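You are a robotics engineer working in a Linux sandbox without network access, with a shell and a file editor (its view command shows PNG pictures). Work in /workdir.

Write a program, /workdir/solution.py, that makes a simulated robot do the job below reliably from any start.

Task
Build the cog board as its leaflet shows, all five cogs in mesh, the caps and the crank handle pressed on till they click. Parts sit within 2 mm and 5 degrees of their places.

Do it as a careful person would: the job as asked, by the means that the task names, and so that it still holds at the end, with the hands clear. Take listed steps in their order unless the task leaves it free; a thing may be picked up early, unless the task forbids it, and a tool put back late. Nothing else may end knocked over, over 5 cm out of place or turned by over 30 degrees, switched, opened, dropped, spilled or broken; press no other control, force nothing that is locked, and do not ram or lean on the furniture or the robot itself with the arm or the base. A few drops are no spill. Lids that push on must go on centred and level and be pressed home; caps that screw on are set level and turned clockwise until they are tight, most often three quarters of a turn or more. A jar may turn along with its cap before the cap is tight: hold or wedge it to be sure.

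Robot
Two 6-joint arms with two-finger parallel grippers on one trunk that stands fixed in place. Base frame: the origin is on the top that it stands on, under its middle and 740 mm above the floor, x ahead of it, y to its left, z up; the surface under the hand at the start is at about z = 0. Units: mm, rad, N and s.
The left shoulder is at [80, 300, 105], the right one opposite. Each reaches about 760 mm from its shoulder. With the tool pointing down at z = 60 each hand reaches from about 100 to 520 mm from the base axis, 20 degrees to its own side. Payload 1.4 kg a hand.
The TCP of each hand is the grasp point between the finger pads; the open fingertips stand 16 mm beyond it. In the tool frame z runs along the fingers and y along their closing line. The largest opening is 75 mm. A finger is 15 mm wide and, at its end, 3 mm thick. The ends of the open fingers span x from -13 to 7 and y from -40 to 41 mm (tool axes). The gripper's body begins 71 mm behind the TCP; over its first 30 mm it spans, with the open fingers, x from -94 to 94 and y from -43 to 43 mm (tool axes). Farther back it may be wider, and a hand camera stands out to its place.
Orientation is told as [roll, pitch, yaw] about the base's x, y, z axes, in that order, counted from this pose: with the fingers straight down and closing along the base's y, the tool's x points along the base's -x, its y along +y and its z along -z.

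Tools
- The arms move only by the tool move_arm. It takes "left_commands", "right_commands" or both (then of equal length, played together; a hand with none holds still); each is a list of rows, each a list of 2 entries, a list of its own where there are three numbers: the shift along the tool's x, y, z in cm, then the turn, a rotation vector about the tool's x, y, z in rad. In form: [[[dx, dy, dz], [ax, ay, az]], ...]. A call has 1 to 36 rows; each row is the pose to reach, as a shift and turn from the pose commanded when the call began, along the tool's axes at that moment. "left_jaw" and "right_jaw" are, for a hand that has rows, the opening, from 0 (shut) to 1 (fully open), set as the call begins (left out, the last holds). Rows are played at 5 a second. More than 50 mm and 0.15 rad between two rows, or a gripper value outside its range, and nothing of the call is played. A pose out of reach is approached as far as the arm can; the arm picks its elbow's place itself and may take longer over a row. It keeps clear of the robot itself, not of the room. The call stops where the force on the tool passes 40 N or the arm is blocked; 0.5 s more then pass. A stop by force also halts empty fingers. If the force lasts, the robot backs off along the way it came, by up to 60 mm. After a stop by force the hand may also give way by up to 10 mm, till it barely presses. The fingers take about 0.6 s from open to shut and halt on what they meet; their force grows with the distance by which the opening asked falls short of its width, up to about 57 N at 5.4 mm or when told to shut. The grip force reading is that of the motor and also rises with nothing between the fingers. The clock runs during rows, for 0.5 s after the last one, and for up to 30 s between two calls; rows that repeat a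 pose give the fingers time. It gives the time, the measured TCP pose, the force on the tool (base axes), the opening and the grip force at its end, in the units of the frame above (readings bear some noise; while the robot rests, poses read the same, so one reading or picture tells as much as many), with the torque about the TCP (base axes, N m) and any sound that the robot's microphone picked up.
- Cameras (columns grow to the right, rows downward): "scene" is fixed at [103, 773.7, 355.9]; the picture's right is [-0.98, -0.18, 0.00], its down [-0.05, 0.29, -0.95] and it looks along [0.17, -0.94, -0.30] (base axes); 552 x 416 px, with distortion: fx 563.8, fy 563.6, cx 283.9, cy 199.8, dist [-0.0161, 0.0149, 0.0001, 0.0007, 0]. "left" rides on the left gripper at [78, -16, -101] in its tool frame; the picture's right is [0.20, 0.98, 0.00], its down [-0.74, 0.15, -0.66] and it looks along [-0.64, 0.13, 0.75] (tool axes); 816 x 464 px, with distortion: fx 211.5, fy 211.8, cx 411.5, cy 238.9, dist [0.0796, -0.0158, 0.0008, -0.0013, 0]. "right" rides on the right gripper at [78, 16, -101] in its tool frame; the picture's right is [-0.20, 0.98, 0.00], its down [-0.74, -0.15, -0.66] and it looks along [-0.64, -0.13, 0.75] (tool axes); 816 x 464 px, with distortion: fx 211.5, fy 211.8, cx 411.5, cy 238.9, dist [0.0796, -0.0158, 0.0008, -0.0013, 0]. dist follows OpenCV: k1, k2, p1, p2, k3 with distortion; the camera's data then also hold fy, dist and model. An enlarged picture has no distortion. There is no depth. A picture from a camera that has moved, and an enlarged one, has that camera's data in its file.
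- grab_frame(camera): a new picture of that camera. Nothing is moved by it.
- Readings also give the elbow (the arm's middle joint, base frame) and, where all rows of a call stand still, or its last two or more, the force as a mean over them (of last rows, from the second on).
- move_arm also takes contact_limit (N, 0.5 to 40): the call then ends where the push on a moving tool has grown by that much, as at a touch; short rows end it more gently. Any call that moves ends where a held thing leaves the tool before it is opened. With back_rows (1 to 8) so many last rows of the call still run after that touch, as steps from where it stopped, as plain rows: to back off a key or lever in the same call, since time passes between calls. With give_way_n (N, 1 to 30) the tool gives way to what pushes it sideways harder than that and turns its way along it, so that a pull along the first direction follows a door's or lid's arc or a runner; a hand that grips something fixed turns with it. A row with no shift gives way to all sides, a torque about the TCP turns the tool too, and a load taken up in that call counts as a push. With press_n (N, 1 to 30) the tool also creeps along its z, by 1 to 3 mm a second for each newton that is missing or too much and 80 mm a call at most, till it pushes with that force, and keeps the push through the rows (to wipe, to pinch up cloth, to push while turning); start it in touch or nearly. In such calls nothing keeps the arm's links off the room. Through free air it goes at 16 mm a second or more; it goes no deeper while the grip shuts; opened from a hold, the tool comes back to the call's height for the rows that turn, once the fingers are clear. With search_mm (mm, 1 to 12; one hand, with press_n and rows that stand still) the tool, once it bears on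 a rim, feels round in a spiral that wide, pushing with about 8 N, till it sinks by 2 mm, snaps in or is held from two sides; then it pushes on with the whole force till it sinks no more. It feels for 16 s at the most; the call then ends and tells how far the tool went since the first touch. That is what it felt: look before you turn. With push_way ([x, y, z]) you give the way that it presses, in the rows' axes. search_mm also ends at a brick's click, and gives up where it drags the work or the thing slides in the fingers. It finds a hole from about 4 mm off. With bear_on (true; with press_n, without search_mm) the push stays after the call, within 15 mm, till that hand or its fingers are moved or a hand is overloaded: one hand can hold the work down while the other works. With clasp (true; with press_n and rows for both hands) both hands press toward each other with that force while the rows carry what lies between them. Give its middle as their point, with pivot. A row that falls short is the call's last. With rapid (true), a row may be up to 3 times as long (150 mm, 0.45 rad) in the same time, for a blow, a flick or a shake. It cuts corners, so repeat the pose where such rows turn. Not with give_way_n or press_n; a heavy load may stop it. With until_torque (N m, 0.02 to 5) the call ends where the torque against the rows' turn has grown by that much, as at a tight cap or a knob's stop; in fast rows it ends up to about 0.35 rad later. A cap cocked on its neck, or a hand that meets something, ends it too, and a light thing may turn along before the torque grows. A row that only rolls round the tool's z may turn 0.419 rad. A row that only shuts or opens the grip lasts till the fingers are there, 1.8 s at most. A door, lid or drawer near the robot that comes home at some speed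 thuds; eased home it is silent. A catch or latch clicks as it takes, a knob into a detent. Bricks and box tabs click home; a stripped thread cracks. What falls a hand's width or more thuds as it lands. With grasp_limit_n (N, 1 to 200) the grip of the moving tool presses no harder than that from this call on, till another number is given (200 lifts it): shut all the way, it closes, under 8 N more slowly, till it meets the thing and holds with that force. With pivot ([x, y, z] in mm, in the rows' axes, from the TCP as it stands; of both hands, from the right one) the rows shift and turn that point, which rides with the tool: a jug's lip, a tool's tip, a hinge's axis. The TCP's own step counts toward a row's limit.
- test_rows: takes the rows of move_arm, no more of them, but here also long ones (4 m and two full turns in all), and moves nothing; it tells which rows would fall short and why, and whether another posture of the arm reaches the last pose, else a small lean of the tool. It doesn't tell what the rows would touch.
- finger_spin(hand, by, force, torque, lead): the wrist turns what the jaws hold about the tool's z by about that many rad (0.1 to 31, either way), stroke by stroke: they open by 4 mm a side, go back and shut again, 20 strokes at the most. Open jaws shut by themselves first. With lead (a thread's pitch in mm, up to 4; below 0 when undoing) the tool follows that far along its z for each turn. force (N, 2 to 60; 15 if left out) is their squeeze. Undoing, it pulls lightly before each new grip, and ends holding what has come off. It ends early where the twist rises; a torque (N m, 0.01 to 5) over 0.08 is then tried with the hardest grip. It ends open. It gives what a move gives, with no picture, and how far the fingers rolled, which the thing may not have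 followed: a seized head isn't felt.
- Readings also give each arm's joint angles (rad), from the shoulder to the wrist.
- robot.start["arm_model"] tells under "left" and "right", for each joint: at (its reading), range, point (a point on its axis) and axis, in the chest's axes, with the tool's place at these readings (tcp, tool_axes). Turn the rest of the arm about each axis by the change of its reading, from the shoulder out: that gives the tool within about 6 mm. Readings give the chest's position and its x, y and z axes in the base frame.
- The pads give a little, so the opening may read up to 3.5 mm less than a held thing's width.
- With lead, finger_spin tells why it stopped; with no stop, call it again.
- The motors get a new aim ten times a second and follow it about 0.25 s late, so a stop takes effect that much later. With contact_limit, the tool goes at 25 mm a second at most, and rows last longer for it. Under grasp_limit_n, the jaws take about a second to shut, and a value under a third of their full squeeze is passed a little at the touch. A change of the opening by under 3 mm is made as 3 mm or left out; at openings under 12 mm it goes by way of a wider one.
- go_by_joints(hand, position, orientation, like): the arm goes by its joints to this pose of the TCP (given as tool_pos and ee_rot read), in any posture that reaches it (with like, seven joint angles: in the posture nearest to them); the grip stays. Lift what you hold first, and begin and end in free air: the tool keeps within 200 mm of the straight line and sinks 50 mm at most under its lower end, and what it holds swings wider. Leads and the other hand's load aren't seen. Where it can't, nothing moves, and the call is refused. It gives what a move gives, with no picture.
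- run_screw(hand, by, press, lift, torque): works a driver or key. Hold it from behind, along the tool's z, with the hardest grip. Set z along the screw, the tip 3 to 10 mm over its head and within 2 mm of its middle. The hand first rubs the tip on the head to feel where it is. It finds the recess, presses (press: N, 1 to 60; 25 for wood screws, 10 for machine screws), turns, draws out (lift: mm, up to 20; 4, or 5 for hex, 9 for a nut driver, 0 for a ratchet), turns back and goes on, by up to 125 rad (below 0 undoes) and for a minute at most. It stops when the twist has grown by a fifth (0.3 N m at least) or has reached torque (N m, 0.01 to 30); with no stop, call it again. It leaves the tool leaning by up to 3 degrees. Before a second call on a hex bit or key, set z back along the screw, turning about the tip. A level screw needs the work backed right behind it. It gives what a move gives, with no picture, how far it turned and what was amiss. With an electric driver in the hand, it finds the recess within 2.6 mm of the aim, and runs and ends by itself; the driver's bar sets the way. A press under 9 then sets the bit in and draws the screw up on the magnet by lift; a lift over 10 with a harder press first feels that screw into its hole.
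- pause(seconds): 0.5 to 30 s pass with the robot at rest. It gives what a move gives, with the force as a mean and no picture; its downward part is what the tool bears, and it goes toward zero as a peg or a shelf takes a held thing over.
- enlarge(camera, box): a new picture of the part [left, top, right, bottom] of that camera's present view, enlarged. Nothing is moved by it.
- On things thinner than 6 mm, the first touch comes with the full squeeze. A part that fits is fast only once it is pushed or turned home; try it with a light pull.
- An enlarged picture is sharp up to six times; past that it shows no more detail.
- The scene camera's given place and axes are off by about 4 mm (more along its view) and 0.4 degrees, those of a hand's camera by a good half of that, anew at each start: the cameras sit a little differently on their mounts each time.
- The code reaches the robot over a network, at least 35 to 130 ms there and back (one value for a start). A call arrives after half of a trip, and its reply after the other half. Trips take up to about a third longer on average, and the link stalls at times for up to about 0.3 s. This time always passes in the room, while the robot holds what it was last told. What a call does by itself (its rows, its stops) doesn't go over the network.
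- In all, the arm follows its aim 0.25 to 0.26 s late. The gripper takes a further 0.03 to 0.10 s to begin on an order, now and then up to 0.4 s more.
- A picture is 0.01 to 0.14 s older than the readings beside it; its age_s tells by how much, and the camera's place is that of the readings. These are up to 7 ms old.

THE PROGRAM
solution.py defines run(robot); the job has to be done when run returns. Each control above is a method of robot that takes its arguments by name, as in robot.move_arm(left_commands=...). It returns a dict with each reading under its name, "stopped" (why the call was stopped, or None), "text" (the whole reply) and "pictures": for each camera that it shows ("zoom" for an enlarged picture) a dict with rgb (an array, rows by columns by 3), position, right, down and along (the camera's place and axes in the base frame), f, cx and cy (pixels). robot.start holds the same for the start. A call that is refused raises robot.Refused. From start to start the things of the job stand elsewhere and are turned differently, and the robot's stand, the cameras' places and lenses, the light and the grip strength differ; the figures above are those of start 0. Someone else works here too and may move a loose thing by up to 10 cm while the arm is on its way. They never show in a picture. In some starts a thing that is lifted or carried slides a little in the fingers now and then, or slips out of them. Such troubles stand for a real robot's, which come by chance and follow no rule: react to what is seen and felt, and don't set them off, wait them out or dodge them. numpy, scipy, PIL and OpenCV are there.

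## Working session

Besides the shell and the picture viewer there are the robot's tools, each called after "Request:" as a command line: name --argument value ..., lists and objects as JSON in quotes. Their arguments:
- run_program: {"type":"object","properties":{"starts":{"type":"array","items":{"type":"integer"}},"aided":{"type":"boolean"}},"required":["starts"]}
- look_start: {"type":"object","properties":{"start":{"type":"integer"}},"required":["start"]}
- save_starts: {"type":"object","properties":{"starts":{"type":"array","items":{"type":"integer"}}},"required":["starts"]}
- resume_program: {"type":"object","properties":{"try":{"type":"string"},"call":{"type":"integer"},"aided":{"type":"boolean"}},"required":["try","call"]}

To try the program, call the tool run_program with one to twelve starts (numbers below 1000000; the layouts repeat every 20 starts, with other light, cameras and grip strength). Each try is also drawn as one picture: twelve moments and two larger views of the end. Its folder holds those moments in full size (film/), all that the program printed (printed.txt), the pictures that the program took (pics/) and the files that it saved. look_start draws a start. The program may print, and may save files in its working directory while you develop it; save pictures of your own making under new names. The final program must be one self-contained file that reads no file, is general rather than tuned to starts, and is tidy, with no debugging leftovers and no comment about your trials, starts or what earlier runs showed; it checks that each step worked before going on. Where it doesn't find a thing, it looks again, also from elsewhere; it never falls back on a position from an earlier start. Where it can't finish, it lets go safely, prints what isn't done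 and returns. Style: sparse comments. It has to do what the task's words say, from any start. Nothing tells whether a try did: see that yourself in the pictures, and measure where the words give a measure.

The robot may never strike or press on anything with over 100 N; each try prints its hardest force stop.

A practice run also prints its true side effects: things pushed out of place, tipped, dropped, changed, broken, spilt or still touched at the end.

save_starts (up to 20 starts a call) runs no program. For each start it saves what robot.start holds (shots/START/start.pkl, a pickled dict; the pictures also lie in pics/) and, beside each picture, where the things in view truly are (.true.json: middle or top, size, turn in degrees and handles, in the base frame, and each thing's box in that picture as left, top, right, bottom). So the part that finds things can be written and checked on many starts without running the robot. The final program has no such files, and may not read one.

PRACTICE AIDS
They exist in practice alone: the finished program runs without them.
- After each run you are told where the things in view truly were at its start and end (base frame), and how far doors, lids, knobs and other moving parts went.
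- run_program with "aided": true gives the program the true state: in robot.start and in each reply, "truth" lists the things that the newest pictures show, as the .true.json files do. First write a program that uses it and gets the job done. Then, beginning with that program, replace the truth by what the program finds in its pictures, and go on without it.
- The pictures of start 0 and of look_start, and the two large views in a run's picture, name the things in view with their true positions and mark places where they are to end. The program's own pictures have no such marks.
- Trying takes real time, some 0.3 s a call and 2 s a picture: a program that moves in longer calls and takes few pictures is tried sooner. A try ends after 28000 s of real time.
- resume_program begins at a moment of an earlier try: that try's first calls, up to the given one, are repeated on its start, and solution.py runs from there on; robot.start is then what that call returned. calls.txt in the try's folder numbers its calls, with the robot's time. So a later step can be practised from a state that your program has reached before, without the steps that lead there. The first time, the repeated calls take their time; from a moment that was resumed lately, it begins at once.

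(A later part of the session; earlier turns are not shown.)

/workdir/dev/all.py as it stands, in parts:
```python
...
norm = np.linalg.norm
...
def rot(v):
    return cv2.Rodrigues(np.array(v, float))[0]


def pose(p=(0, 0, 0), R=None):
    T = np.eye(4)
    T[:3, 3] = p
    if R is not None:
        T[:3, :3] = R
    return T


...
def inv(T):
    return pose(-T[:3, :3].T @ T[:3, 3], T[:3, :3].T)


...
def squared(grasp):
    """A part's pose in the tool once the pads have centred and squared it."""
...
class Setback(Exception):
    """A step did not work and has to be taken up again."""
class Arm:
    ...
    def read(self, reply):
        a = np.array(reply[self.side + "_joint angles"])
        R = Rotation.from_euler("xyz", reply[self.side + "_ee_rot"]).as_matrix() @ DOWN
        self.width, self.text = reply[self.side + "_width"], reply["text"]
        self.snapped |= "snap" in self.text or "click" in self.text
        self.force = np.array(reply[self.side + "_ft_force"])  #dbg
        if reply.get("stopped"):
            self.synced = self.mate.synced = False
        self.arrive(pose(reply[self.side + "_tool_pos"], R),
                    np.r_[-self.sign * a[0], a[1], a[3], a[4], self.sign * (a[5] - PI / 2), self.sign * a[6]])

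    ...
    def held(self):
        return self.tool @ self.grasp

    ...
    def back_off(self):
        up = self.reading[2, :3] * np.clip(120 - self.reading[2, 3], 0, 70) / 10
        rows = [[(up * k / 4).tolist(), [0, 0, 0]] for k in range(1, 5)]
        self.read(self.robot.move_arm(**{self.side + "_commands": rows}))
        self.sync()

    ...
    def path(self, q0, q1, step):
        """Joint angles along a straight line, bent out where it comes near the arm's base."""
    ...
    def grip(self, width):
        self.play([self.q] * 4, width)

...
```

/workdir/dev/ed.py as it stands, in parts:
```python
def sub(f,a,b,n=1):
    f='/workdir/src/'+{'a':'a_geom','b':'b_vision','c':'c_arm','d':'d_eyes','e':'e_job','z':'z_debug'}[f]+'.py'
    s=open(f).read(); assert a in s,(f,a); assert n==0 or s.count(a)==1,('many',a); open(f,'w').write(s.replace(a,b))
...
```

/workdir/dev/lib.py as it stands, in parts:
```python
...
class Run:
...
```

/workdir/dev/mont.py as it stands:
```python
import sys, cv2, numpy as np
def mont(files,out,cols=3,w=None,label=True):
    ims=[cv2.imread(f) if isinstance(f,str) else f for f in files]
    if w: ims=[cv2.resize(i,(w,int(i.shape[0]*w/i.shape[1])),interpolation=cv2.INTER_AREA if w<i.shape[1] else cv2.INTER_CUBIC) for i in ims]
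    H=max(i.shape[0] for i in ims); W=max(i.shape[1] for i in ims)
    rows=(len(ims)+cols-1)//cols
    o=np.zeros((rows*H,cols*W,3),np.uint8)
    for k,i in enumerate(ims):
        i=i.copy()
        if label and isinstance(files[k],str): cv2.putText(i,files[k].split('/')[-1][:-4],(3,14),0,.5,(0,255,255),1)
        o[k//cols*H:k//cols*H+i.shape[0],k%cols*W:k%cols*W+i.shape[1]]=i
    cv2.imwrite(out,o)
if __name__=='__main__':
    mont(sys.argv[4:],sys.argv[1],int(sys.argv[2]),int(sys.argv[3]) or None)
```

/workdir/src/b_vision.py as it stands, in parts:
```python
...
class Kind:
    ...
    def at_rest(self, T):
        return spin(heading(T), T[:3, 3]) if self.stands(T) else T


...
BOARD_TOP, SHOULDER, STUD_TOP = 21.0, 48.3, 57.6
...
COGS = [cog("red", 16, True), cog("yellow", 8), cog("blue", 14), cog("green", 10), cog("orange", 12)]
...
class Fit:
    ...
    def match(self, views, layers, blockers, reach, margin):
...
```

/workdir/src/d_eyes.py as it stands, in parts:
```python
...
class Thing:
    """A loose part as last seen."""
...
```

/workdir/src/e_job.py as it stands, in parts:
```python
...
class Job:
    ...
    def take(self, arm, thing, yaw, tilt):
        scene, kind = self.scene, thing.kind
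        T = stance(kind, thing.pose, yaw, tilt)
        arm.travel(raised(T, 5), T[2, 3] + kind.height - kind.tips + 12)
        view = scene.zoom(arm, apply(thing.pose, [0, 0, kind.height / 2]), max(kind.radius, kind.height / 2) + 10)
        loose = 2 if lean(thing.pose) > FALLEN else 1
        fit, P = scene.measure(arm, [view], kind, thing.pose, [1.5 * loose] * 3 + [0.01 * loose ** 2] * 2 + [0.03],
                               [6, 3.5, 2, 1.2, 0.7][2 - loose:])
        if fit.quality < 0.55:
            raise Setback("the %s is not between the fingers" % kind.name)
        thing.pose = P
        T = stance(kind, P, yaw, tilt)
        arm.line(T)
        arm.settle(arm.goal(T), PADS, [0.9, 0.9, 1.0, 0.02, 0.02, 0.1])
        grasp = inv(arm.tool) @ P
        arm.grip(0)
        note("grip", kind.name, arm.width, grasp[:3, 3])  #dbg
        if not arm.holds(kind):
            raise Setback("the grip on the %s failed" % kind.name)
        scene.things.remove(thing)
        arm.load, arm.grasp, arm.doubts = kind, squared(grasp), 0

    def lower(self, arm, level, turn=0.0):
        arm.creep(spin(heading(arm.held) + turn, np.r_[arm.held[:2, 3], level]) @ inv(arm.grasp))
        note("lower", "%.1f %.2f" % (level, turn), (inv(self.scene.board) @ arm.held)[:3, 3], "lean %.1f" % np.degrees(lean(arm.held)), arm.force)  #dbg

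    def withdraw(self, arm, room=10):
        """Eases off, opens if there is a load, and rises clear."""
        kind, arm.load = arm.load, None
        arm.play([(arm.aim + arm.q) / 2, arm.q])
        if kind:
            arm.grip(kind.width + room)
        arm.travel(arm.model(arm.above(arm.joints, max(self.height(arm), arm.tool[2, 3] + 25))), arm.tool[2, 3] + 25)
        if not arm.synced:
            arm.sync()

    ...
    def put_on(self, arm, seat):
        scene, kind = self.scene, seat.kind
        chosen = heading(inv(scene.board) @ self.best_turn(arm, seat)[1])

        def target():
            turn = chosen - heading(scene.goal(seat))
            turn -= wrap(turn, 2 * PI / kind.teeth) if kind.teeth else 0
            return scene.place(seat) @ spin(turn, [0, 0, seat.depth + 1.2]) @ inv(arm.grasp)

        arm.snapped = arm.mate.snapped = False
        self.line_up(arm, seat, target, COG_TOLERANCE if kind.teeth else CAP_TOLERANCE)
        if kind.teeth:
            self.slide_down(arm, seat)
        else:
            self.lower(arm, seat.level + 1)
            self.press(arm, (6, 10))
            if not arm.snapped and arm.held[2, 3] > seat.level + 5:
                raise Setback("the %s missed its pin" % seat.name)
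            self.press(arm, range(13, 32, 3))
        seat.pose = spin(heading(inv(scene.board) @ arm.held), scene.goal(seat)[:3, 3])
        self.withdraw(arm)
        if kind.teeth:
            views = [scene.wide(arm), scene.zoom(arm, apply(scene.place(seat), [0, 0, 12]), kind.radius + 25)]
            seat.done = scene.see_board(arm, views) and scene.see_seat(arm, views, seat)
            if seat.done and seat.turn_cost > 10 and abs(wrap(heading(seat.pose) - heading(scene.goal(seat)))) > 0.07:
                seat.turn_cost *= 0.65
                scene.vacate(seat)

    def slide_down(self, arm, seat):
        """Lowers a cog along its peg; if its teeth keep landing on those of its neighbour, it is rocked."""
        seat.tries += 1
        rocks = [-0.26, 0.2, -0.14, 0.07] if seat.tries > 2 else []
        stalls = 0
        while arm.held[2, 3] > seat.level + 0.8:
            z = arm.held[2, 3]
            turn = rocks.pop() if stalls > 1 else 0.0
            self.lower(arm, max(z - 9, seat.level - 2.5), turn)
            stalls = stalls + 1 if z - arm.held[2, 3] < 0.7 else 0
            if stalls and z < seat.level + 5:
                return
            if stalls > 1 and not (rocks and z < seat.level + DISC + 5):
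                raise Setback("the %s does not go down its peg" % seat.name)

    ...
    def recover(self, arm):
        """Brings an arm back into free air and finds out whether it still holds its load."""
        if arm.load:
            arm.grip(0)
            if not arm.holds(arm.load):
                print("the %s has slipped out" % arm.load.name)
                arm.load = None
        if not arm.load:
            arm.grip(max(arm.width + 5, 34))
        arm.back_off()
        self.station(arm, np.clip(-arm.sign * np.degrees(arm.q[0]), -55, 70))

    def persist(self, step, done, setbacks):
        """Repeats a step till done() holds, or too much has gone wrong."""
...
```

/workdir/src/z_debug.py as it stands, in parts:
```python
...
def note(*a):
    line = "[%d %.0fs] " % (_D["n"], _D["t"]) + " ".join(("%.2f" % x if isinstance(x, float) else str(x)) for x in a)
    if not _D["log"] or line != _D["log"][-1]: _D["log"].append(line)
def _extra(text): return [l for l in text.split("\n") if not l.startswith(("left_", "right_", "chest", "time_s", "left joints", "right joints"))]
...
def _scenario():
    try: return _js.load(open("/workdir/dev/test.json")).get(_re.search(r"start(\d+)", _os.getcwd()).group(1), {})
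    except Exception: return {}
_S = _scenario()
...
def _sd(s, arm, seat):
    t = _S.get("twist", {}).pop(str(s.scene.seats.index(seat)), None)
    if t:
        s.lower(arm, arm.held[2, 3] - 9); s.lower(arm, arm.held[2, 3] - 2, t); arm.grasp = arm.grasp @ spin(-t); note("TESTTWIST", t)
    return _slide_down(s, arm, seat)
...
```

View /workdir/runs/030_start106/film.png

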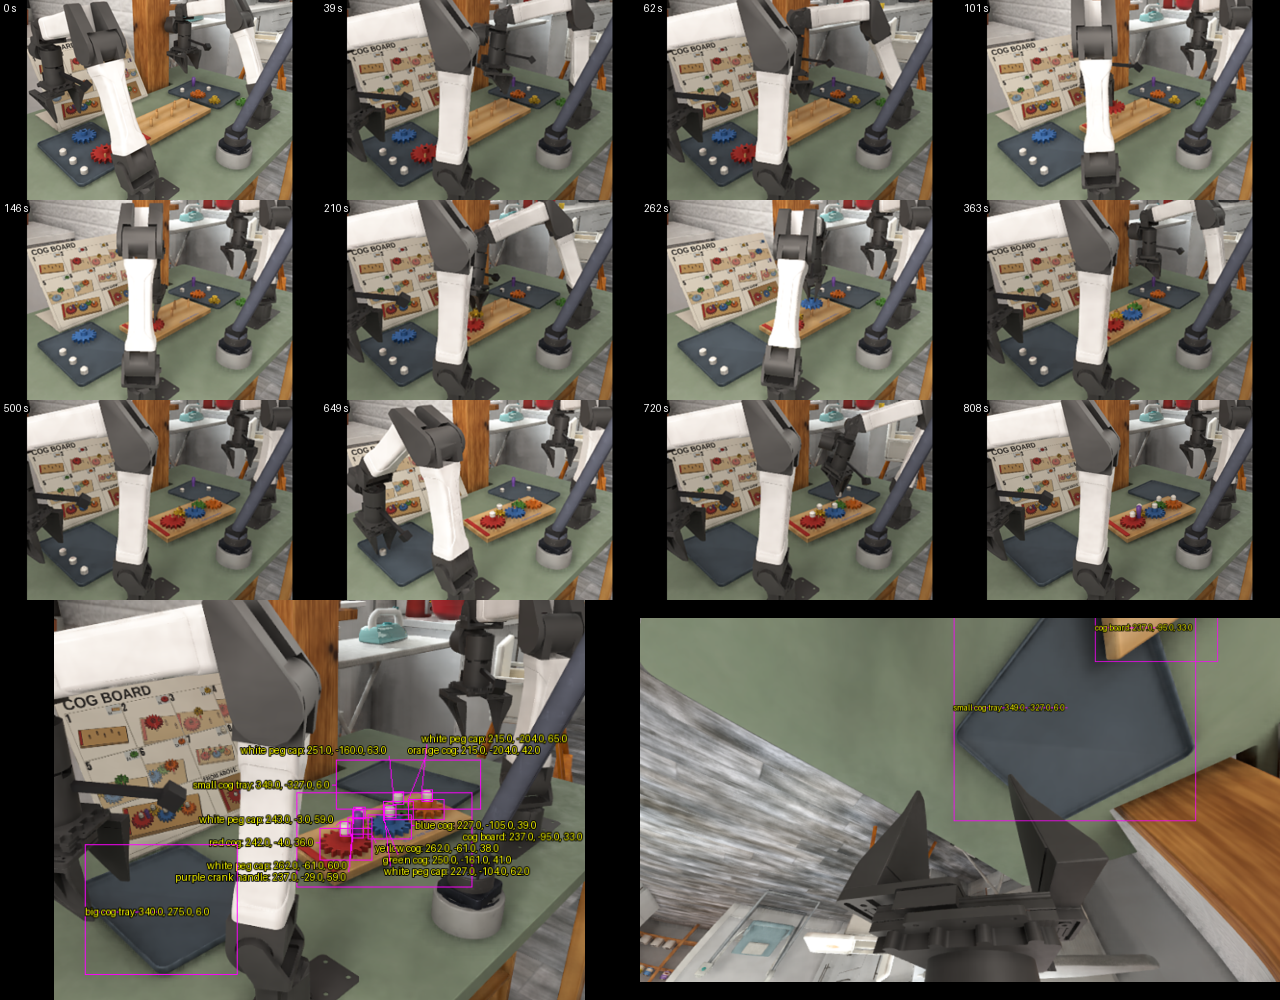

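```bash
cd /workdir; sed -n 249,356p runs/030_start106/log.txt | cut -c1-170; cat runs/030_start106/printed.txt | tail -30
```

```text
[272 359s] ===== orange cog
[272 359s] route orange cog 1.3 right 30 0.00 [ 353.76 -287.02    2.3 ]
[275 363s] measure orange cog 0.99 [550] [ 350.28 -287.82    4.91] lean 0.3 [0.03 0.06 0.17]
[277 366s] measure orange cog 0.99 [472] [ 350.64 -287.38    5.14] lean 0.3 [0.03 0.03 0.14]
[280 369s] grip orange cog 19.50 [ 0.02  0.04 29.08]
[283 373s] load orange cog 0.48 [293] surprise 3.7 [-0.36  0.04  0.04 -0.5   0.68 -5.9 ] [0.05 0.11 0.28]
[283 373s] load orange cog 0.97 [300] surprise 1.7 [ 1.13 -0.02  0.01 -0.12  0.21 -8.28] [0.04 0.05 0.17]
[283 373s] board right True [418  46  56] [452  49  66] doubt 1.7 surprise 1.7 [0.04 0.06 0.07]
[283 373s] measure green cog 0.00 [0] [313.55 -92.67  20.99] lean 0.0 [0.6  1.4  1.55]
[283 373s] miss [-1.73  3.14 20.36]
[286 376s] load orange cog 0.98 [337] surprise 0.1 [-0.   -0.02  0.01  0.07  0.08  0.04] [0.03 0.05 0.16]
[286 376s] board right True [377  66  68] [454  67  71] doubt 1.2 surprise 1.1 [0.04 0.05 0.07]
[286 376s] measure green cog 0.83 [64] [313.53 -92.07  21.26] lean 0.4 [0.22 0.16 0.73]
[286 376s] seat green cog [-0.14 -0.04  0.27] lean 0.4 turn -0.1
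[286 376s] miss [ 0.61  0.44 -0.68]
[289 379s] settled [  -2.7  -110.47   66.03] peg [  -4.03 -111.6 ]
[290 380s] dipped -2.8 [-1.6 -1.6  0.8]
[290 380s] engaged [  -3.94 -111.38   55.72]
[291 382s] lower 46.7 0.00 [  -4.24 -111.55   45.25] lean 0.4 [2.9 2.1 0.7]
[292 383s] lower 43.2 0.26 [  -4.52 -111.16   40.91] lean 0.2 [2.7 1.5 0.4]
[292 383s] TESTTWIST 0.26
[293 384s] lower 31.9 0.00 [  -4.44 -111.07   33.12] lean 0.2 [-0.2 -0.1  3.5]
[294 386s] lower 24.1 0.00 [  -4.33 -111.07   30.25] lean 0.3 [1.4 1.6 9.6]
[295 387s] lower 21.2 0.00 [  -4.28 -111.03   30.12] lean 0.3 [ 0.7  1.8 11.1]
[296 389s] lower 21.1 0.00 [  -4.29 -111.05   30.04] lean 0.3 [ 0.1  0.  11.1]
[296 389s] SETBACK the orange cog does not go down its peg
[303 398s] load orange cog 0.20 [296] surprise 1.8 [-1.13  0.37  0.68 -0.    0.26  1.97] [0.13 0.12 0.47]
[303 398s] load orange cog 0.98 [277] surprise 5.5 [ 4.76 -0.32 -0.32  2.02 11.05 13.72] [0.04 0.05 0.18]
[303 398s] load orange cog 0.98 [273] surprise 2.8 [  4.74  -0.36  -0.34  -0.72  11.13 -15.94] [0.04 0.05 0.17]
[303 398s] board right False [19  0  5] [387  32  59] doubt 2.2 surprise 0.6 [0.22 0.36 0.47]
[303 398s] board right False [24  0 10] [355  17 105] doubt 10.0 surprise 3.1 [0.19 0.26 0.36]
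[303 398s] board right False [363  32  42] [440  69 181] doubt 46.6 surprise 7.7 [0.11 0.05 0.09]
[303 398s] board right False [321  72   7] [439 323  82] doubt 46.6 surprise 1.8 [0.22 0.08 0.33]
[303 398s] SETBACK the board is not in sight
[310 408s] load orange cog 0.98 [268] surprise 1.5 [-0.14  0.04  0.19 -0.33  0.08  0.01] [0.04 0.05 0.19]
[310 408s] board right False [81 77 10] [503 116  90] doubt 2.3 surprise 1.3 [0.18 0.15 0.31]
[310 408s] board right False [84 71 10] [499 114  95] doubt 10.0 surprise 1.0 [0.21 0.16 0.36]
[310 408s] board right False [283  76  52] [420 162 166] doubt 46.6 surprise 2.1 [0.09 0.08 0.21]
[310 408s] board right False [301   0  12] [441   0 209] doubt 46.6 surprise 2.3 [0.21 0.18 0.3 ]
[310 408s] SETBACK the board is not in sight
[317 419s] load orange cog 0.98 [271] surprise 1.5 [ 0.16  0.07 -0.21  0.03 -0.29  0.02] [0.04 0.05 0.16]
[317 419s] board right False [25  0  2] [320   0  49] doubt 2.4 surprise 0.7 [0.43 0.44 0.6 ]
[317 419s] board right False [24  0  0] [324   0  39] doubt 10.0 surprise 0.9 [0.74 0.59 0.94]
[317 419s] board right False [346   0  39] [402   0 188] doubt 46.6 surprise 6.6 [0.16 0.16 0.24]
[317 419s] board right False [344 134   7] [402 216 124] doubt 46.6 surprise 6.2 [0.2  0.19 0.32]
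[317 419s] SETBACK the board is not in sight
[324 431s] load orange cog 0.97 [269] surprise 1.1 [-0.08  0.02  0.07 -0.2   0.07  0.1 ] [0.04 0.05 0.17]
[324 431s] board right False [46 29  8] [484  64  55] doubt 2.5 surprise 3.1 [0.22 0.29 0.71]
[324 431s] board right False [72 16 14] [473  64 101] doubt 10.0 surprise 1.9 [0.18 0.23 0.55]
[324 431s] board right False [413  59 115] [483  81 164] doubt 46.6 surprise 10.3 [0.04 0.06 0.09]
[324 431s] board right False [402   0   1] [482  79 100] doubt 46.6 surprise 9.0 [0.08 0.13 0.12]
[324 431s] SETBACK the board is not in sight
[331 441s] load orange cog 0.98 [259] surprise 1.1 [-0.14 -0.    0.28  0.    0.02 -0.03] [0.04 0.05 0.17]
[331 441s] board right False [42 68  6] [492 122  98] doubt 2.3 surprise 1.6 [0.38 0.2  0.34]
[331 441s] board right False [73 46  9] [479 115 102] doubt 10.0 surprise 1.8 [0.14 0.18 0.21]
[331 441s] board right True [384 124  55] [442 174 180] doubt 46.6 surprise 4.3 [0.09 0.06 0.14]
[331 441s] board right False [388   2  10] [443  93 218] doubt 46.6 surprise 4.7 [0.21 0.11 0.13]
[331 441s] measure green cog 0.49 [265] [ 251.19 -162.45   20.9 ] lean 0.7 [0.12 0.32 0.54]
[331 441s] measure green cog 0.33 [283] [ 251.77 -164.66   21.61] lean 0.4 [0.12 0.4  0.6 ]
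[331 441s] measure green cog 0.29 [274] [ 252.09 -164.08   22.41] lean 0.1 [0.14 0.43 0.65]
[334 445s] load orange cog 0.98 [268] surprise 1.5 [ 0.21  0.05 -0.41  0.18  0.17  0.09] [0.04 0.05 0.17]
[334 445s] board right True [374  59  31] [492 116  77] doubt 1.6 surprise 8.3 [0.04 0.12 0.14]
[334 445s] measure green cog 0.38 [51] [ 251.03 -163.16   22.49] lean 0.4 [0.25 0.52 0.89]
[334 445s] measure green cog 0.25 [55] [ 251.16 -163.65   21.34] lean 0.2 [0.28 0.57 0.84]
[334 445s] measure green cog 0.65 [67] [ 251.48 -163.39   23.95] lean 1.0 [0.27 0.37 0.78]
[334 445s] miss [-2.4  -7.37 23.96]
[337 447s] load orange cog 0.98 [293] surprise 1.1 [-0.01  0.05  0.01 -0.09 -0.09 -0.05] [0.03 0.05 0.16]
[337 447s] board right True [347  58  32] [491  89  76] doubt 1.1 surprise 2.5 [0.05 0.11 0.12]
[337 447s] measure green cog 0.35 [50] [ 250.62 -162.67   20.3 ] lean 0.8 [0.26 0.4  0.75]
[337 447s] measure green cog 0.32 [61] [ 250.71 -163.37   18.53] lean 0.5 [0.31 0.54 0.77]
[337 447s] measure green cog 0.64 [62] [ 251.33 -163.3    23.56] lean 0.6 [0.23 0.25 0.7 ]
[337 447s] miss [-2.25 -1.91 -0.47]
[339 449s] settled [  -2.65 -110.71   68.67] peg [  -4.03 -111.6 ]
[340 451s] dipped -7.2 [-1.1  0.   0.7]
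[340 451s] engaged [  -5.13 -111.72   54.05]
[341 452s] lower 45.1 0.00 [  -4.9  -110.17   46.83] lean 0.4 [ 2.6 -0.3  0.8]
[342 454s] lower 37.9 0.00 [  -4.99 -109.79   37.01] lean 0.1 [-0.4 -0.6  1.2]
[343 455s] lower 28.1 0.00 [  -4.97 -109.86   28.91] lean 0.3 [-0.1  0.   6.3]
[344 456s] lower 20.0 0.00 [  -4.96 -109.86   28.32] lean 0.2 [-0.1  0.6 11.2]
[345 458s] lower 19.4 0.00 [  -4.89 -109.65   28.04] lean 0.1 [-0.4  0.4 11.8]
[345 458s] SETBACK the orange cog does not go down its peg
[354 467s] load orange cog 0.96 [270] surprise 1.5 [-0.   -0.15  0.2   0.09  0.13  0.04] [0.04 0.05 0.17]
[354 467s] board right False [362  16  36] [484  17  50] doubt 2.4 surprise 9.9 [0.06 0.09 0.11]
[354 467s] board right False [360  16  35] [484  17  49] doubt 10.0 surprise 9.5 [0.06 0.09 0.11]
[354 467s] board right False [358  18  36] [484  20  49] doubt 46.6 surprise 9.5 [0.06 0.09 0.11]
[354 467s] board right False [384  10   9] [485 357  56] doubt 46.6 surprise 9.7 [0.06 0.17 0.11]
[354 467s] SETBACK the board is not in sight
[363 478s] load orange cog 0.98 [254] surprise 1.1 [ 0.13  0.08 -0.31 -0.13  0.08 -0.03] [0.04 0.05 0.17]
[363 478s] board right True [274   0  28] [389   0  93] doubt 2.4 surprise 6.3 [0.1  0.1  0.27]
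[363 478s] measure green cog 0.94 [260] [ 250.43 -161.6    22.2 ] lean 1.6 [0.11 0.15 0.31]
[363 478s] seat green cog [0.13 2.32 1.07] lean 1.5 turn -1.8
[363 478s] miss [ 0.06  0.14 19.29]
[366 480s] load orange cog 0.98 [293] surprise 1.4 [-0.02  0.02  0.04  0.16 -0.08  0.05] [0.03 0.04 0.16]
[366 480s] board right True [299   0  22] [400   0  80] doubt 1.2 surprise 4.7 [0.1  0.09 0.18]
[366 480s] measure green cog 0.94 [262] [ 250.39 -161.86   21.89] lean 1.4 [0.11 0.13 0.29]
[366 480s] seat green cog [0.18 1.89 0.75] lean 1.4 turn -1.9
[366 480s] miss [-0.55 -0.48 -0.21]
[369 483s] settled [  -3.09 -110.72   66.26] peg [  -4.03 -111.6 ]
[370 485s] dipped -1.6 [-0.3 -0.5 -0.2]
[370 485s] engaged [  -4.92 -112.11   54.78]
[371 486s] lower 45.9 0.00 [  -3.59 -110.85   46.88] lean 0.5 [1.  1.5 0.6]
[372 488s] lower 38.0 0.00 [  -3.68 -110.41   38.09] lean 0.1 [ 0.6 -0.6  0.8]
[373 489s] lower 29.2 0.00 [  -4.03 -110.18   27.73] lean 0.3 [-0.8  0.3 -0.2]
[374 490s] lower 18.9 0.00 [  -4.38 -109.86   24.61] lean 0.2 [ 0.7 -0.4  8.4]
[375 492s] lower 18.5 0.00 [  -4.39 -109.88   24.28] lean 0.2 [1.  0.8 8.8]
[380 496s] board right True [471   0  50] [568   0 122] doubt 2.0 surprise 9.0 [0.07 0.08 0.13]
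[380 496s] measure orange cog 0.98 [490] [ 214.45 -204.71   21.7 ] lean 0.9 [0.03 0.08 0.21]
[380 496s] seat orange cog [-0.22  0.2   0.51] lean 0.9 turn -0.1
scenario {'twist': {'0': 0.2, '1': 0.39, '2': 0.22, '3': -0.31, '4': 0.26}}
the yellow cog is not between the fingers
the yellow cog does not go down its peg
the blue cog does not go down its peg
the green cog does not go down its peg
the orange cog does not go down its peg
the board is not in sight
the board is not in sight
the board is not in sight
the board is not in sight
the orange cog does not go down its peg
the board is not in sight
the board is not in sight
the board is not in sight
the cap over the red cog missed its pin
the board is not in sight
the board is not in sight
the board is not in sight
the board is not in sight
The cog board is built.
calls 622 cpu 45
```

```bash
cd /workdir; python3 dev/mont.py /tmp/m.png 3 520 runs/030_start106/d286_*load.jpg runs/030_start106/d303_*load.jpg runs/030_start106/d303_76_noboard.jpg runs/030_start106/d331_*load.jpg runs/030_start106/d354_96_noboard.jpg runs/030_start106/d393_05_noboard.jpg; cat dev/lib.py | head -80; cat dev/t17.py
```

```text
import sys,pickle,glob,time,json
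sys.path.insert(0,'/workdir/dev')
exec(compile(''.join(open(f).read() for f in sorted(glob.glob('/workdir/src/[a-z]_*.py'))),'/workdir/dev/all.py','exec'))
open('/workdir/dev/all.py','w').write(''.join(open(f).read() for f in sorted(glob.glob('/workdir/src/[a-z]_*.py'))))
_D["save"]=False
from mont import mont
np.set_printoptions(precision=2,suppress=True,linewidth=220)
def draw(v,items,k=1,blockers=()):
    im=cv2.resize(np.clip(v.image,0,255).astype(np.uint8),None,fx=k,fy=k,interpolation=cv2.INTER_CUBIC)
    for mesh,T in items:
        P,u,n=mesh.outline(v,T); u=u[~hidden(apply(T,P),blockers,1)]
        for p in u: cv2.circle(im,tuple(np.round(((p+.5)*k-.5)*16).astype(int)),12,(0,255,255),-1,cv2.LINE_AA,4)
    return im[...,::-1].copy()
class Run:
    def __init__(s,d):
        d=glob.glob('/workdir/runs/%s*'%d)[0]; s.d=d; s.name=d.split('/')[-1]
        s.start,s.calls=pickle.load(open(d+'/rec.pkl','rb')); s.fits=pickle.load(open(d+'/fits.pkl','rb'))
        s.gain={k:white_balance(s.start['pictures'][k]) for k in ('left','right')}
    def pic(s,src):
        p=s.calls[src[0]][2]['pictures'][src[1]]; return {**p,'rgb':cv2.imdecode(p['png'],1)}
    def view(s,src): return View(s.pic(src),s.gain[src[2]])
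    def layers(s,f):
        out=[]
        for m,c in zip(f['meshes'],f['colours']):
            M=Mesh.__new__(Mesh); M.__dict__=m; out.append((M,c))
        return out
    def refit(s,f,layers=None,**kw):
        views=[s.view(v) for v in f['views']]
        return views,Fit(views,layers or s.layers(f),f['prior'],f['cov'],f['blockers'],f['reaches'],**{**f['kw'],**kw})
def resid(v,layers,T,blockers,k=2,crop=True,margin=0.6):
    im=cv2.resize(np.clip(v.image,0,255).astype(np.uint8),None,fx=k,fy=k,interpolation=cv2.INTER_CUBIC)[...,::-1].copy()
    U=[]
    for mesh,colour in layers:
        P,u,n=mesh.outline(v,T); X=apply(T,P); free=~hidden(X,blockers,margin); u,n,X=u[free],n[free],X[free]
        if not len(u): continue
        U.append(u)
        off,ok=v.edges(u,n,max(1.5,0.7*v.f/np.median(X[:,2])),colour,True)
        for p,m,o,good,x in zip(u,n,off,ok,X):
            c=(0,0,255) if not good else (0,255,0) if abs(o)*x[2]/v.f<0.3+0.6*x[2]/v.f else (0,255,255)
            cv2.circle(im,tuple(np.round(((p+(m*o if good else 0)+.5)*k-.5)*16).astype(int)),16,c,-1,cv2.LINE_AA,4)
    if crop and U:
        U=np.vstack(U); a=np.maximum((U.min(0)-15)*k,0).astype(int); b=((U.max(0)+15)*k).astype(int); im=im[a[1]:b[1],a[0]:b[0]]
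    return im
from lib import *
import os
A={}; bad=[]
for d in sorted(glob.glob('../runs/01[6-9]*')+glob.glob('../runs/02[3]*')):
    name=os.path.basename(d)
    if not os.path.exists(d+'/fits.pkl'): continue
    R=Run.__new__(Run); R.start,R.calls=pickle.load(open(d+'/rec.pkl','rb')); R.fits=pickle.load(open(d+'/fits.pkl','rb'))
    R.gain={k:white_balance(R.start['pictures'][k]) for k in ('left','right')}
    for k,f in enumerate(R.fits):
        if f['quality']<0.55 or f['who'] not in('measure','see_load','fit_board') or (f['who']=='fit_board' and k%4): continue
        v,fit=R.refit(f); dd=between(f['pose'],fit.pose)
        A.setdefault((f['colours'][0],f['by'] if f['who']=='measure' else f['who']),[]).append((fit.quality-f['quality'],norm(dd[:3]),fit.quality))
        if fit.quality<f['quality']-0.08 or norm(dd[:3])>1.2: bad.append((name,f['n'],f['colours'][0],f['by'],round(f['quality'],2),round(fit.quality,2),round(norm(dd[:3]),1)))
for k,a in sorted(A.items()):
    a=np.array(a); print(k,len(a),'dq',np.percentile(a[:,0],[0,50,100]),'dp',np.percentile(a[:,1],[50,95,100]),'minq %.2f'%a[:,2].min())
print(len(bad),[tuple(map(str,b)) for b in bad[:20]])
```

View /tmp/m.png

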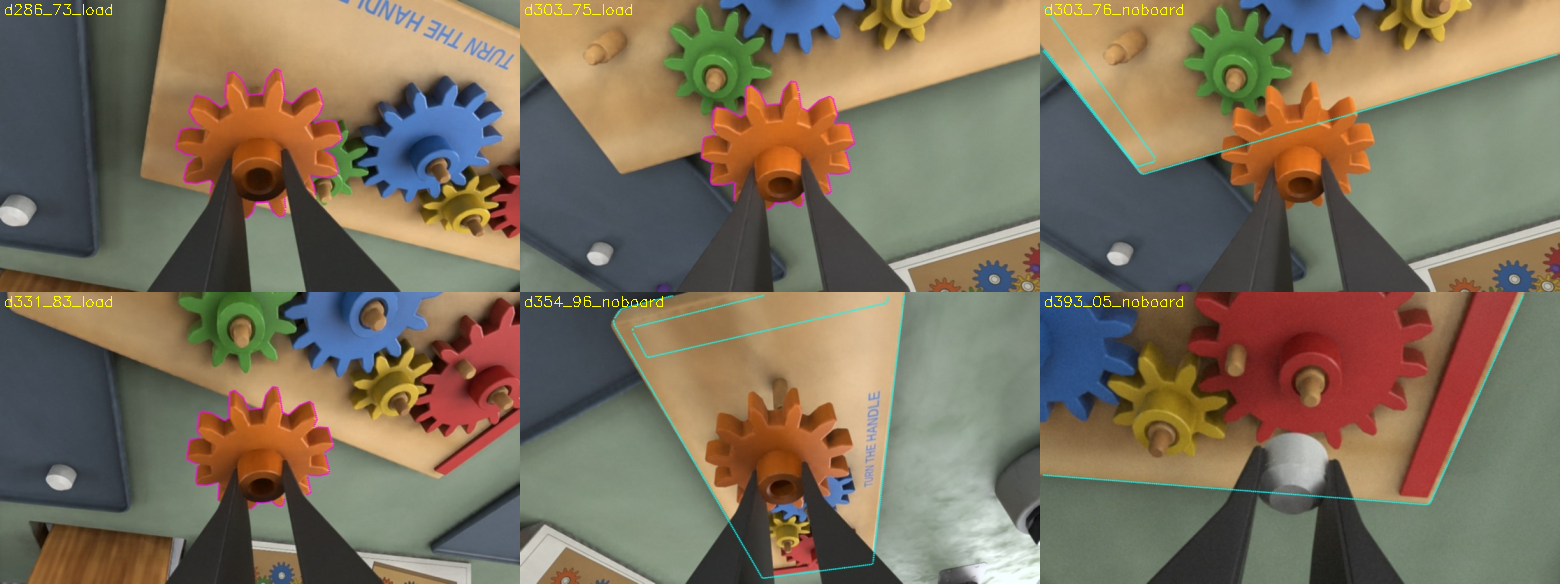

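```bash
cd /workdir/dev; cat > t30.py <<'EOF'
from lib import *
R=Run(sys.argv[1]); side=sys.argv[2]
for n in range(int(sys.argv[3]),int(sys.argv[4])):
    name,kw,out=R.calls[n-1]
    rows=kw.get(side+'_commands')
    print(n,name,len(rows) if rows else '',kw.get(side+'_jaw',''),out.get('time_s'),out.get(side+'_tool_pos'),out.get(side+'_ee_rot'),out.get(side+'_ft_force'),out.get(side+'_width'),out.get('stopped'),_extra(out['text'])[:3] if name!='test_rows' else '')
EOF
python3 t30.py 030_start106 right 288 304
```

```text
Traceback (most recent call last):
  File "/workdir/dev/t30.py", line 6, in <module>
    print(n,name,len(rows) if rows else '',kw.get(side+'_jaw',''),out.get('time_s'),out.get(side+'_tool_pos'),out.get(side+'_ee_rot'),out.get(side+'_ft_force'),out.get(side+'_width'),out.get('stopped'),_extra(out['text'])[:3] if name!='test_rows' else '')
                                                                                                                                                                                                          ^^^^^^
NameError: name '_extra' is not defined
```

```bash
cd /workdir/dev; sed -i 's/^from lib import \*/from lib import *\nfrom lib import _extra/' t30.py; python3 t30.py 030_start106 right 288 304; python3 - <<'EOF'
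import sys; sys.path.insert(0,'/workdir/dev')
from lib import *
R=Run('030_start106')
for n in (297,298,299,300,301):
    name,kw,out=R.calls[n-1]
    print(n,name,{k:(np.round(np.array(v,float).reshape(len(v),-1),2).tolist() if 'commands' in k else v) for k,v in kw.items()})
EOF
```

```text
288 move_arm 1  377.8 [285.4, -142.3, 95.6] [0.032, -0.009, 0.492] [0.8, -0.1, 1.1] 19.5 None []
289 move_arm 1  378.7 [285.6, -142.5, 95.6] [0.032, -0.009, 0.492] [1.0, 0.3, 0.4] 19.5 None []
290 move_arm 4  380.1 [285.1, -143.0, 85.1] [0.028, 0.033, 0.491] [-1.6, -1.6, 0.8] 19.5 None []
291 move_arm 4  381.6 [285.1, -143.9, 75.0] [0.03, 0.023, 0.489] [2.9, 2.1, 0.7] 19.5 None []
292 move_arm 4  383.0 [283.6, -143.2, 70.4] [0.04, 0.007, 0.749] [2.7, 1.5, 0.4] 19.5 None []
293 move_arm 4  384.4 [283.7, -143.5, 62.0] [0.038, 0.009, 0.752] [-0.2, -0.1, 3.5] 19.5 None []
294 move_arm 4  385.8 [283.8, -143.6, 59.4] [0.038, 0.005, 0.752] [1.4, 1.6, 9.6] 19.2 None []
295 move_arm 4  387.3 [283.8, -143.6, 59.2] [0.037, 0.007, 0.752] [0.7, 1.8, 11.1] 19.2 None []
296 move_arm 4  388.7 [284.0, -143.8, 59.1] [0.037, 0.007, 0.752] [0.1, 0.0, 11.1] 19.2 None []
297 move_arm 4 0.0 390.1 [283.7, -143.6, 59.8] [0.038, 0.005, 0.752] [0.2, -0.2, 4.4] 19.2 None []
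298 move_arm 4  391.6 [289.0, -143.5, 101.6] [0.025, 0.017, 0.752] [0.2, -0.3, -6.5] 19.5 None []
299 go_by_joints   392.4 [289.9, -144.2, 100.4] [0.019, 0.018, 0.752] [1.3, -0.3, -3.9] 19.5 None []
300 move_arm 7  394.4 [227.5, -189.5, 134.0] [0.012, 0.04, 0.571] [1.9, 2.1, -5.0] 19.5 None []
301 move_arm 13  397.7 [288.4, -142.8, 117.2] [0.012, 0.029, -0.298] [-1.5, -0.4, -1.0] 19.5 None []
302 grab_frame   None None None None None None ['taken']
303 enlarge   None None None None None None ['2.33 times; it has an f, cx and cy of its own']
297 move_arm {'right_commands': [[-0.28, 0.1, -1.57, -0.01, -0.02, -0.0], [-0.28, 0.1, -1.57, -0.01, -0.02, -0.0], [-0.28, 0.1, -1.57, -0.01, -0.02, -0.0], [-0.28, 0.1, -1.57, -0.01, -0.02, -0.0]], 'right_jaw': 0.0}
298 move_arm {'right_commands': [[0.01, 0.06, -1.5, 0.0, 0.0, 0.0], [0.02, 0.11, -3.01, 0.0, 0.0, 0.0], [0.02, 0.17, -4.51, 0.0, 0.0, 0.0], [0.03, 0.23, -6.02, 0.0, 0.0, 0.0]]}
299 go_by_joints {'hand': 'right', 'position': [289.00000000000006, -143.5, 101.60000000000005], 'orientation': [0.024999999999999967, 0.017000000000000126, 0.7519999999999998]}
300 move_arm {'right_commands': [[-0.11, -0.08, -2.43, 0.01, -0.02, -0.0], [-0.11, -0.08, -2.43, 0.01, -0.02, -0.0], [3.19, 0.54, -2.4, -0.01, 0.01, 0.08], [5.68, 0.95, -3.09, -0.02, 0.01, 0.14], [8.17, 1.36, -3.78, -0.02, 0.01, 0.21], [8.17, 1.36, -3.78, -0.02, 0.01, 0.21], [8.17, 1.36, -3.78, -0.02, 0.01, 0.21]]}
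301 move_arm {'right_commands': [[-1.3, -0.13, 0.41, 0.01, -0.01, 0.07], [-2.6, -0.28, 0.86, 0.03, -0.02, 0.14], [-3.23, -0.11, 0.97, 0.02, -0.02, 0.22], [-3.87, 0.03, 1.08, 0.01, -0.02, 0.29], [-4.49, 0.09, 1.19, 0.01, -0.02, 0.37], [-5.14, 0.14, 1.31, 0.01, -0.03, 0.44], [-5.76, 0.2, 1.42, 0.0, -0.03, 0.51], [-6.4, 0.24, 1.53, 0.0, -0.03, 0.58], [-7.02, 0.3, 1.64, -0.0, -0.03, 0.65], [-7.66, 0.34, 1.76, -0.0, -0.03, 0.72], [-8.92, 0.45, 1.98, -0.01, -0.04, 0.86], [-8.92, 0.45, 1.98, -0.01, -0.04, 0.86], [-8.92, 0.45, 1.98, -0.01, -0.04, 0.86]]}
```

```bash
cd /workdir/dev; cat > t31.py <<'EOF'
from lib import *
import os,re
F=[];B=[]
for d in sorted(glob.glob('../runs/02[3-9]*')+glob.glob('../runs/030*')):
    if not os.path.exists(d+'/rec.pkl'): continue
    start,calls=pickle.load(open(d+'/rec.pkl','rb'))
    log=open(d+'/log.txt').read().split('\n')
    last={}
    for n,(name,kw,out) in enumerate(calls,1):
        if name!='move_arm': continue
        side='left' if 'left_commands' in kw else 'right'
        p=np.array(out[side+'_tool_pos'])
        if side in last and p[2]-last[side][2]>15 and p[2]>90: F.append((out[side+'_ft_force'][2],os.path.basename(d),n,out[side+'_width']))
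        last[side]=p
    for l in log:
        if 'does not go down' in l or 'missed its pin' in l:
            n=int(re.match(r'\[(\d+)',l).group(1))
            side='left' if 'left_commands' in calls[n-1][1] else 'right'
            print(os.path.basename(d),l[:70],[ (np.round(np.array(calls[k][2][side+'_tool_pos'])-calls[n-1][2][side+'_tool_pos']).tolist(),calls[k][2][side+'_ft_force'][2]) for k in range(n+1,n+4) if side+'_ft_force' in calls[k][2]])
f=np.array([x[0] for x in F]); print(len(f),np.percentile(f,[0,0.1,1,5,50,95,99,100]))
print(sorted(F)[:12])
EOF
python3 t31.py
```

```text
026_start209 [105 142s] SETBACK the yellow cog does not go down its peg [([0.0, 0.0, 37.0], -1.8), ([-0.0, -1.0, 38.0], -0.6), ([-135.0, -142.0, 64.0], 1.2)]
028_start106 [139 192s] SETBACK the yellow cog does not go down its peg [([1.0, 2.0, 52.0], -1.1), ([-1.0, -0.0, 52.0], 0.0), ([-123.0, -144.0, 80.0], 0.1)]
028_start106 [305 381s] SETBACK the green cog does not go down its peg [([1.0, 2.0, 49.0], -1.1), ([-0.0, 0.0, 49.0], 0.1), ([-101.0, -76.0, 80.0], -0.3)]
028_start106 [356 442s] SETBACK the orange cog does not go down its peg [([2.0, 1.0, 50.0], -1.7), ([-0.0, 0.0, 50.0], 0.2), ([-54.0, -51.0, 81.0], 0.4)]
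028_start106 [406 501s] SETBACK the cap over the red cog missed its pin [([2.0, -1.0, 36.0], -1.1), ([1.0, -0.0, 36.0], 0.0), ([-75.0, 96.0, 67.0], 1.1)]
028_start106 [425 524s] SETBACK the cap over the red cog missed its pin [([2.0, -2.0, 37.0], -2.5), ([1.0, 0.0, 37.0], -0.2), ([-82.0, 91.0, 67.0], 1.0)]
028_start106 [508 618s] SETBACK the cap over the blue cog missed its pin [([1.0, -1.0, 38.0], -1.6), ([-1.0, 1.0, 39.0], -1.8), ([-106.0, 177.0, 67.0], 1.6)]
028_start107 [122 177s] SETBACK the yellow cog does not go down its peg [([1.0, 0.0, 47.0], -1.1), ([0.0, -1.0, 47.0], 0.8), ([-65.0, -46.0, 79.0], 0.8)]
028_start107 [211 292s] SETBACK the green cog does not go down its peg [([1.0, 1.0, 49.0], -0.4), ([-0.0, -1.0, 49.0], -0.1), ([-36.0, 20.0, 80.0], -1.6)]
029_start106 [138 190s] SETBACK the yellow cog does not go down its peg [([0.0, 2.0, 53.0], -1.2), ([-1.0, 0.0, 52.0], -0.9), ([-126.0, -143.0, 82.0], 0.4)]
029_start106 [228 305s] SETBACK the green cog does not go down its peg [([4.0, 1.0, 51.0], -1.5), ([2.0, -0.0, 51.0], 1.2), ([-79.0, -107.0, 80.0], 1.3)]
029_start106 [278 369s] SETBACK the orange cog does not go down its peg [([0.0, 2.0, 51.0], -1.0), ([-2.0, -0.0, 51.0], -0.2), ([-52.0, -46.0, 83.0], 0.7)]
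029_start106 [331 433s] SETBACK the cap over the red cog missed its pin [([1.0, -0.0, 34.0], -1.1), ([-1.0, 1.0, 34.0], -0.3), ([-76.0, 90.0, 66.0], 1.1)]
029_start106 [360 463s] SETBACK the cap over the red cog missed its pin [([1.0, 0.0, 35.0], -1.1), ([-0.0, 2.0, 35.0], 0.3), ([-83.0, 88.0, 67.0], 0.7)]
030_start106 [157 210s] SETBACK the yellow cog does not go down its peg [([2.0, 3.0, 51.0], -1.3), ([0.0, 0.0, 50.0], 0.0), ([-114.0, -154.0, 79.0], 1.7)]
030_start106 [204 272s] SETBACK the blue cog does not go down its peg [([1.0, -1.0, 53.0], -2.8), ([-0.0, 1.0, 53.0], -0.3), ([-102.0, 172.0, 80.0], 0.1)]
030_start106 [252 334s] SETBACK the green cog does not go down its peg [([0.0, -0.0, 46.0], -1.6), ([-1.0, -2.0, 47.0], -0.4), ([-96.0, -75.0, 83.0], 0.7)]
030_start106 [296 389s] SETBACK the orange cog does not go down its peg [([5.0, 0.0, 42.0], -6.5), ([6.0, -0.0, 41.0], -3.9), ([-56.0, -46.0, 75.0], -5.0)]
030_start106 [345 458s] SETBACK the orange cog does not go down its peg [([2.0, 1.0, 55.0], -1.4), ([-0.0, -1.0, 55.0], -0.5), ([25.0, 4.0, 82.0], -1.6)]
030_start106 [423 553s] SETBACK the cap over the red cog missed its pin [([0.0, 0.0, 33.0], -1.6), ([-1.0, 2.0, 33.0], -0.9), ([-78.0, 134.0, 66.0], 1.9)]
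030_start107 [114 161s] SETBACK the yellow cog does not go down its peg [([1.0, 1.0, 44.0], -1.9), ([-1.0, -1.0, 44.0], -0.6), ([-98.0, -68.0, 77.0], 0.4)]
030_start107 [166 228s] SETBACK the blue cog does not go down its peg [([1.0, -2.0, 47.0], -0.6), ([-1.0, 1.0, 46.0], -1.2), ([-140.0, 253.0, 70.0], 0.9)]
030_start107 [211 288s] SETBACK the green cog does not go down its peg [([2.0, 0.0, 50.0], -2.1), ([-0.0, -1.0, 51.0], -0.5), ([-59.0, -49.0, 81.0], 1.4)]
030_start107 [255 348s] SETBACK the orange cog does not go down its peg [([1.0, -0.0, 49.0], -1.7), ([-1.0, -1.0, 49.0], -0.2), ([-27.0, -9.0, 79.0], 0.2)]
1434 [-6.5  -4.13 -2.6  -2.2  -1.2   1.    1.6   2.1 ]
[(-6.5, '030_start106', 298, 19.5), (-5.0, '030_start106', 300, 19.5), (-3.0, '023_start102', 85, 31.4), (-3.0, '026_start203', 164, 19.6), (-3.0, '026_start207', 101, 20.6), (-2.9, '023_start100', 47, 20.3), (-2.9, '024_start1017', 349, 16.2), (-2.9, '025_start100', 133, 20.3), (-2.8, '024_start1013', 294, 18.9), (-2.8, '030_start106', 206, 19.5), (-2.7, '026_start203', 386, 74.9), (-2.7, '027_start228', 176, 20.5)]
```

```bash
cd /workdir; cp -r src dev/src_030; cd dev; cat ed.py; python3 - <<'EOF'
from ed import *
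sub('c','''        self.snapped |= "snap" in self.text or "click" in self.text
''','''        self.weight = -reply[self.side + "_ft_force"][2]
        self.snapped |= "snap" in self.text or "click" in self.text
''')
sub('e','''        arm.load, arm.grasp, arm.doubts = kind, squared(grasp), 0

    def lower(self, arm, level, turn=0.0):
''','''        arm.load, arm.grasp, arm.doubts = kind, squared(grasp), 0
        self.draw_off(arm)

    def slide(self, arm, level, turn=0.0):
        """Moves the load straight up or down, and holds it level."""
''')
sub('e','''    def withdraw(self, arm, room=10):
''','''    def draw_off(self, arm):
        """Lifts a load off its peg in short steps; one that keeps jamming would lift the board, and is left on."""
        scene, jams = self.scene, 0
        if norm(scene.pegs - (inv(scene.board) @ arm.held)[:2, 3], axis=1).min() > 5:
            return
        for _ in range(12):
            z = arm.held[2, 3]
            if z > STUD_TOP + 8:
                return
            self.slide(arm, z + 9)
            if arm.weight > 4:
                self.slide(arm, z - 9)
                jams += 1
            if jams > 2:
                break
        thing = Thing(arm.load, arm.load.at_rest(arm.held), 1)
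        scene.things.append(thing)
        self.withdraw(arm)
        raise Setback("the %s sticks on its peg" % thing.kind.name)

    def withdraw(self, arm, room=10):
''')
sub('e','self.lower(arm, seat.level + 1)','self.slide(arm, seat.level + 1)')
sub('e','self.lower(arm, max(z - 9','self.slide(arm, max(z - 9')
sub('e','''            arm.grip(max(arm.width + 5, 34))
        arm.back_off()
''','''            arm.grip(max(arm.width + 5, 34))
        elif arm.synced:
            self.draw_off(arm)
        arm.back_off()
''')
s=open('../src/z_debug.py').read().replace('s.lower(','s.slide(')
s+='''_draw_off = Job.draw_off
def _do(s, arm):
    on = arm.load.teeth and norm(s.scene.pegs - (inv(s.scene.board) @ arm.held)[:2, 3], axis=1).min() < 5 and arm.held[2, 3] < 50
    t = _S.get("cock", {}).pop(str(COGS.index(arm.load)), None) if on else None
    if t:
        arm.grasp = pose(arm.grasp[:3, 3], rot([t[0], t[1], 0]) @ arm.grasp[:3, :3]); note("TESTCOCK", t)
    return _draw_off(s, arm)
Job.draw_off = _do
'''
open('../src/z_debug.py','w').write(s)
import json
t=json.load(open('test.json'))
t['108']={"twist":{"0":0.2,"1":0.39,"2":0.22,"3":-0.31,"4":0.26},"cock":{"0":[0.08,0],"2":[0.12,0],"4":[-0.12,0.05]}}
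t['109']={"twist":{"0":-0.3,"1":-0.39,"3":0.31,"4":0.26},"cock":{"1":[0.1,0.1],"3":[-0.16,0],"4":[0,0.15]}}
json.dump(t,open('test.json','w'))
EOF
cd ..; dev/build.sh; grep -n "lower(" src/*.py
```

```text
def sub(f,a,b,n=1):
    f='/workdir/src/'+{'a':'a_geom','b':'b_vision','c':'c_arm','d':'d_eyes','e':'e_job','z':'z_debug'}[f]+'.py'
    s=open(f).read(); assert a in s,(f,a); assert n==0 or s.count(a)==1,('many',a); open(f,'w').write(s.replace(a,b))
def between_(f,a,b,new):
    f='/workdir/src/'+{'a':'a_geom','b':'b_vision','c':'c_arm','d':'d_eyes','e':'e_job','z':'z_debug'}[f]+'.py'
    s=open(f).read(); assert s.count(a)==1,('count',s.count(a),a); i=s.index(a); j=s.index(b,i+len(a)) if b else len(s); open(f,'w').write(s[:i]+new+s[j:])
1952 solution.py
```

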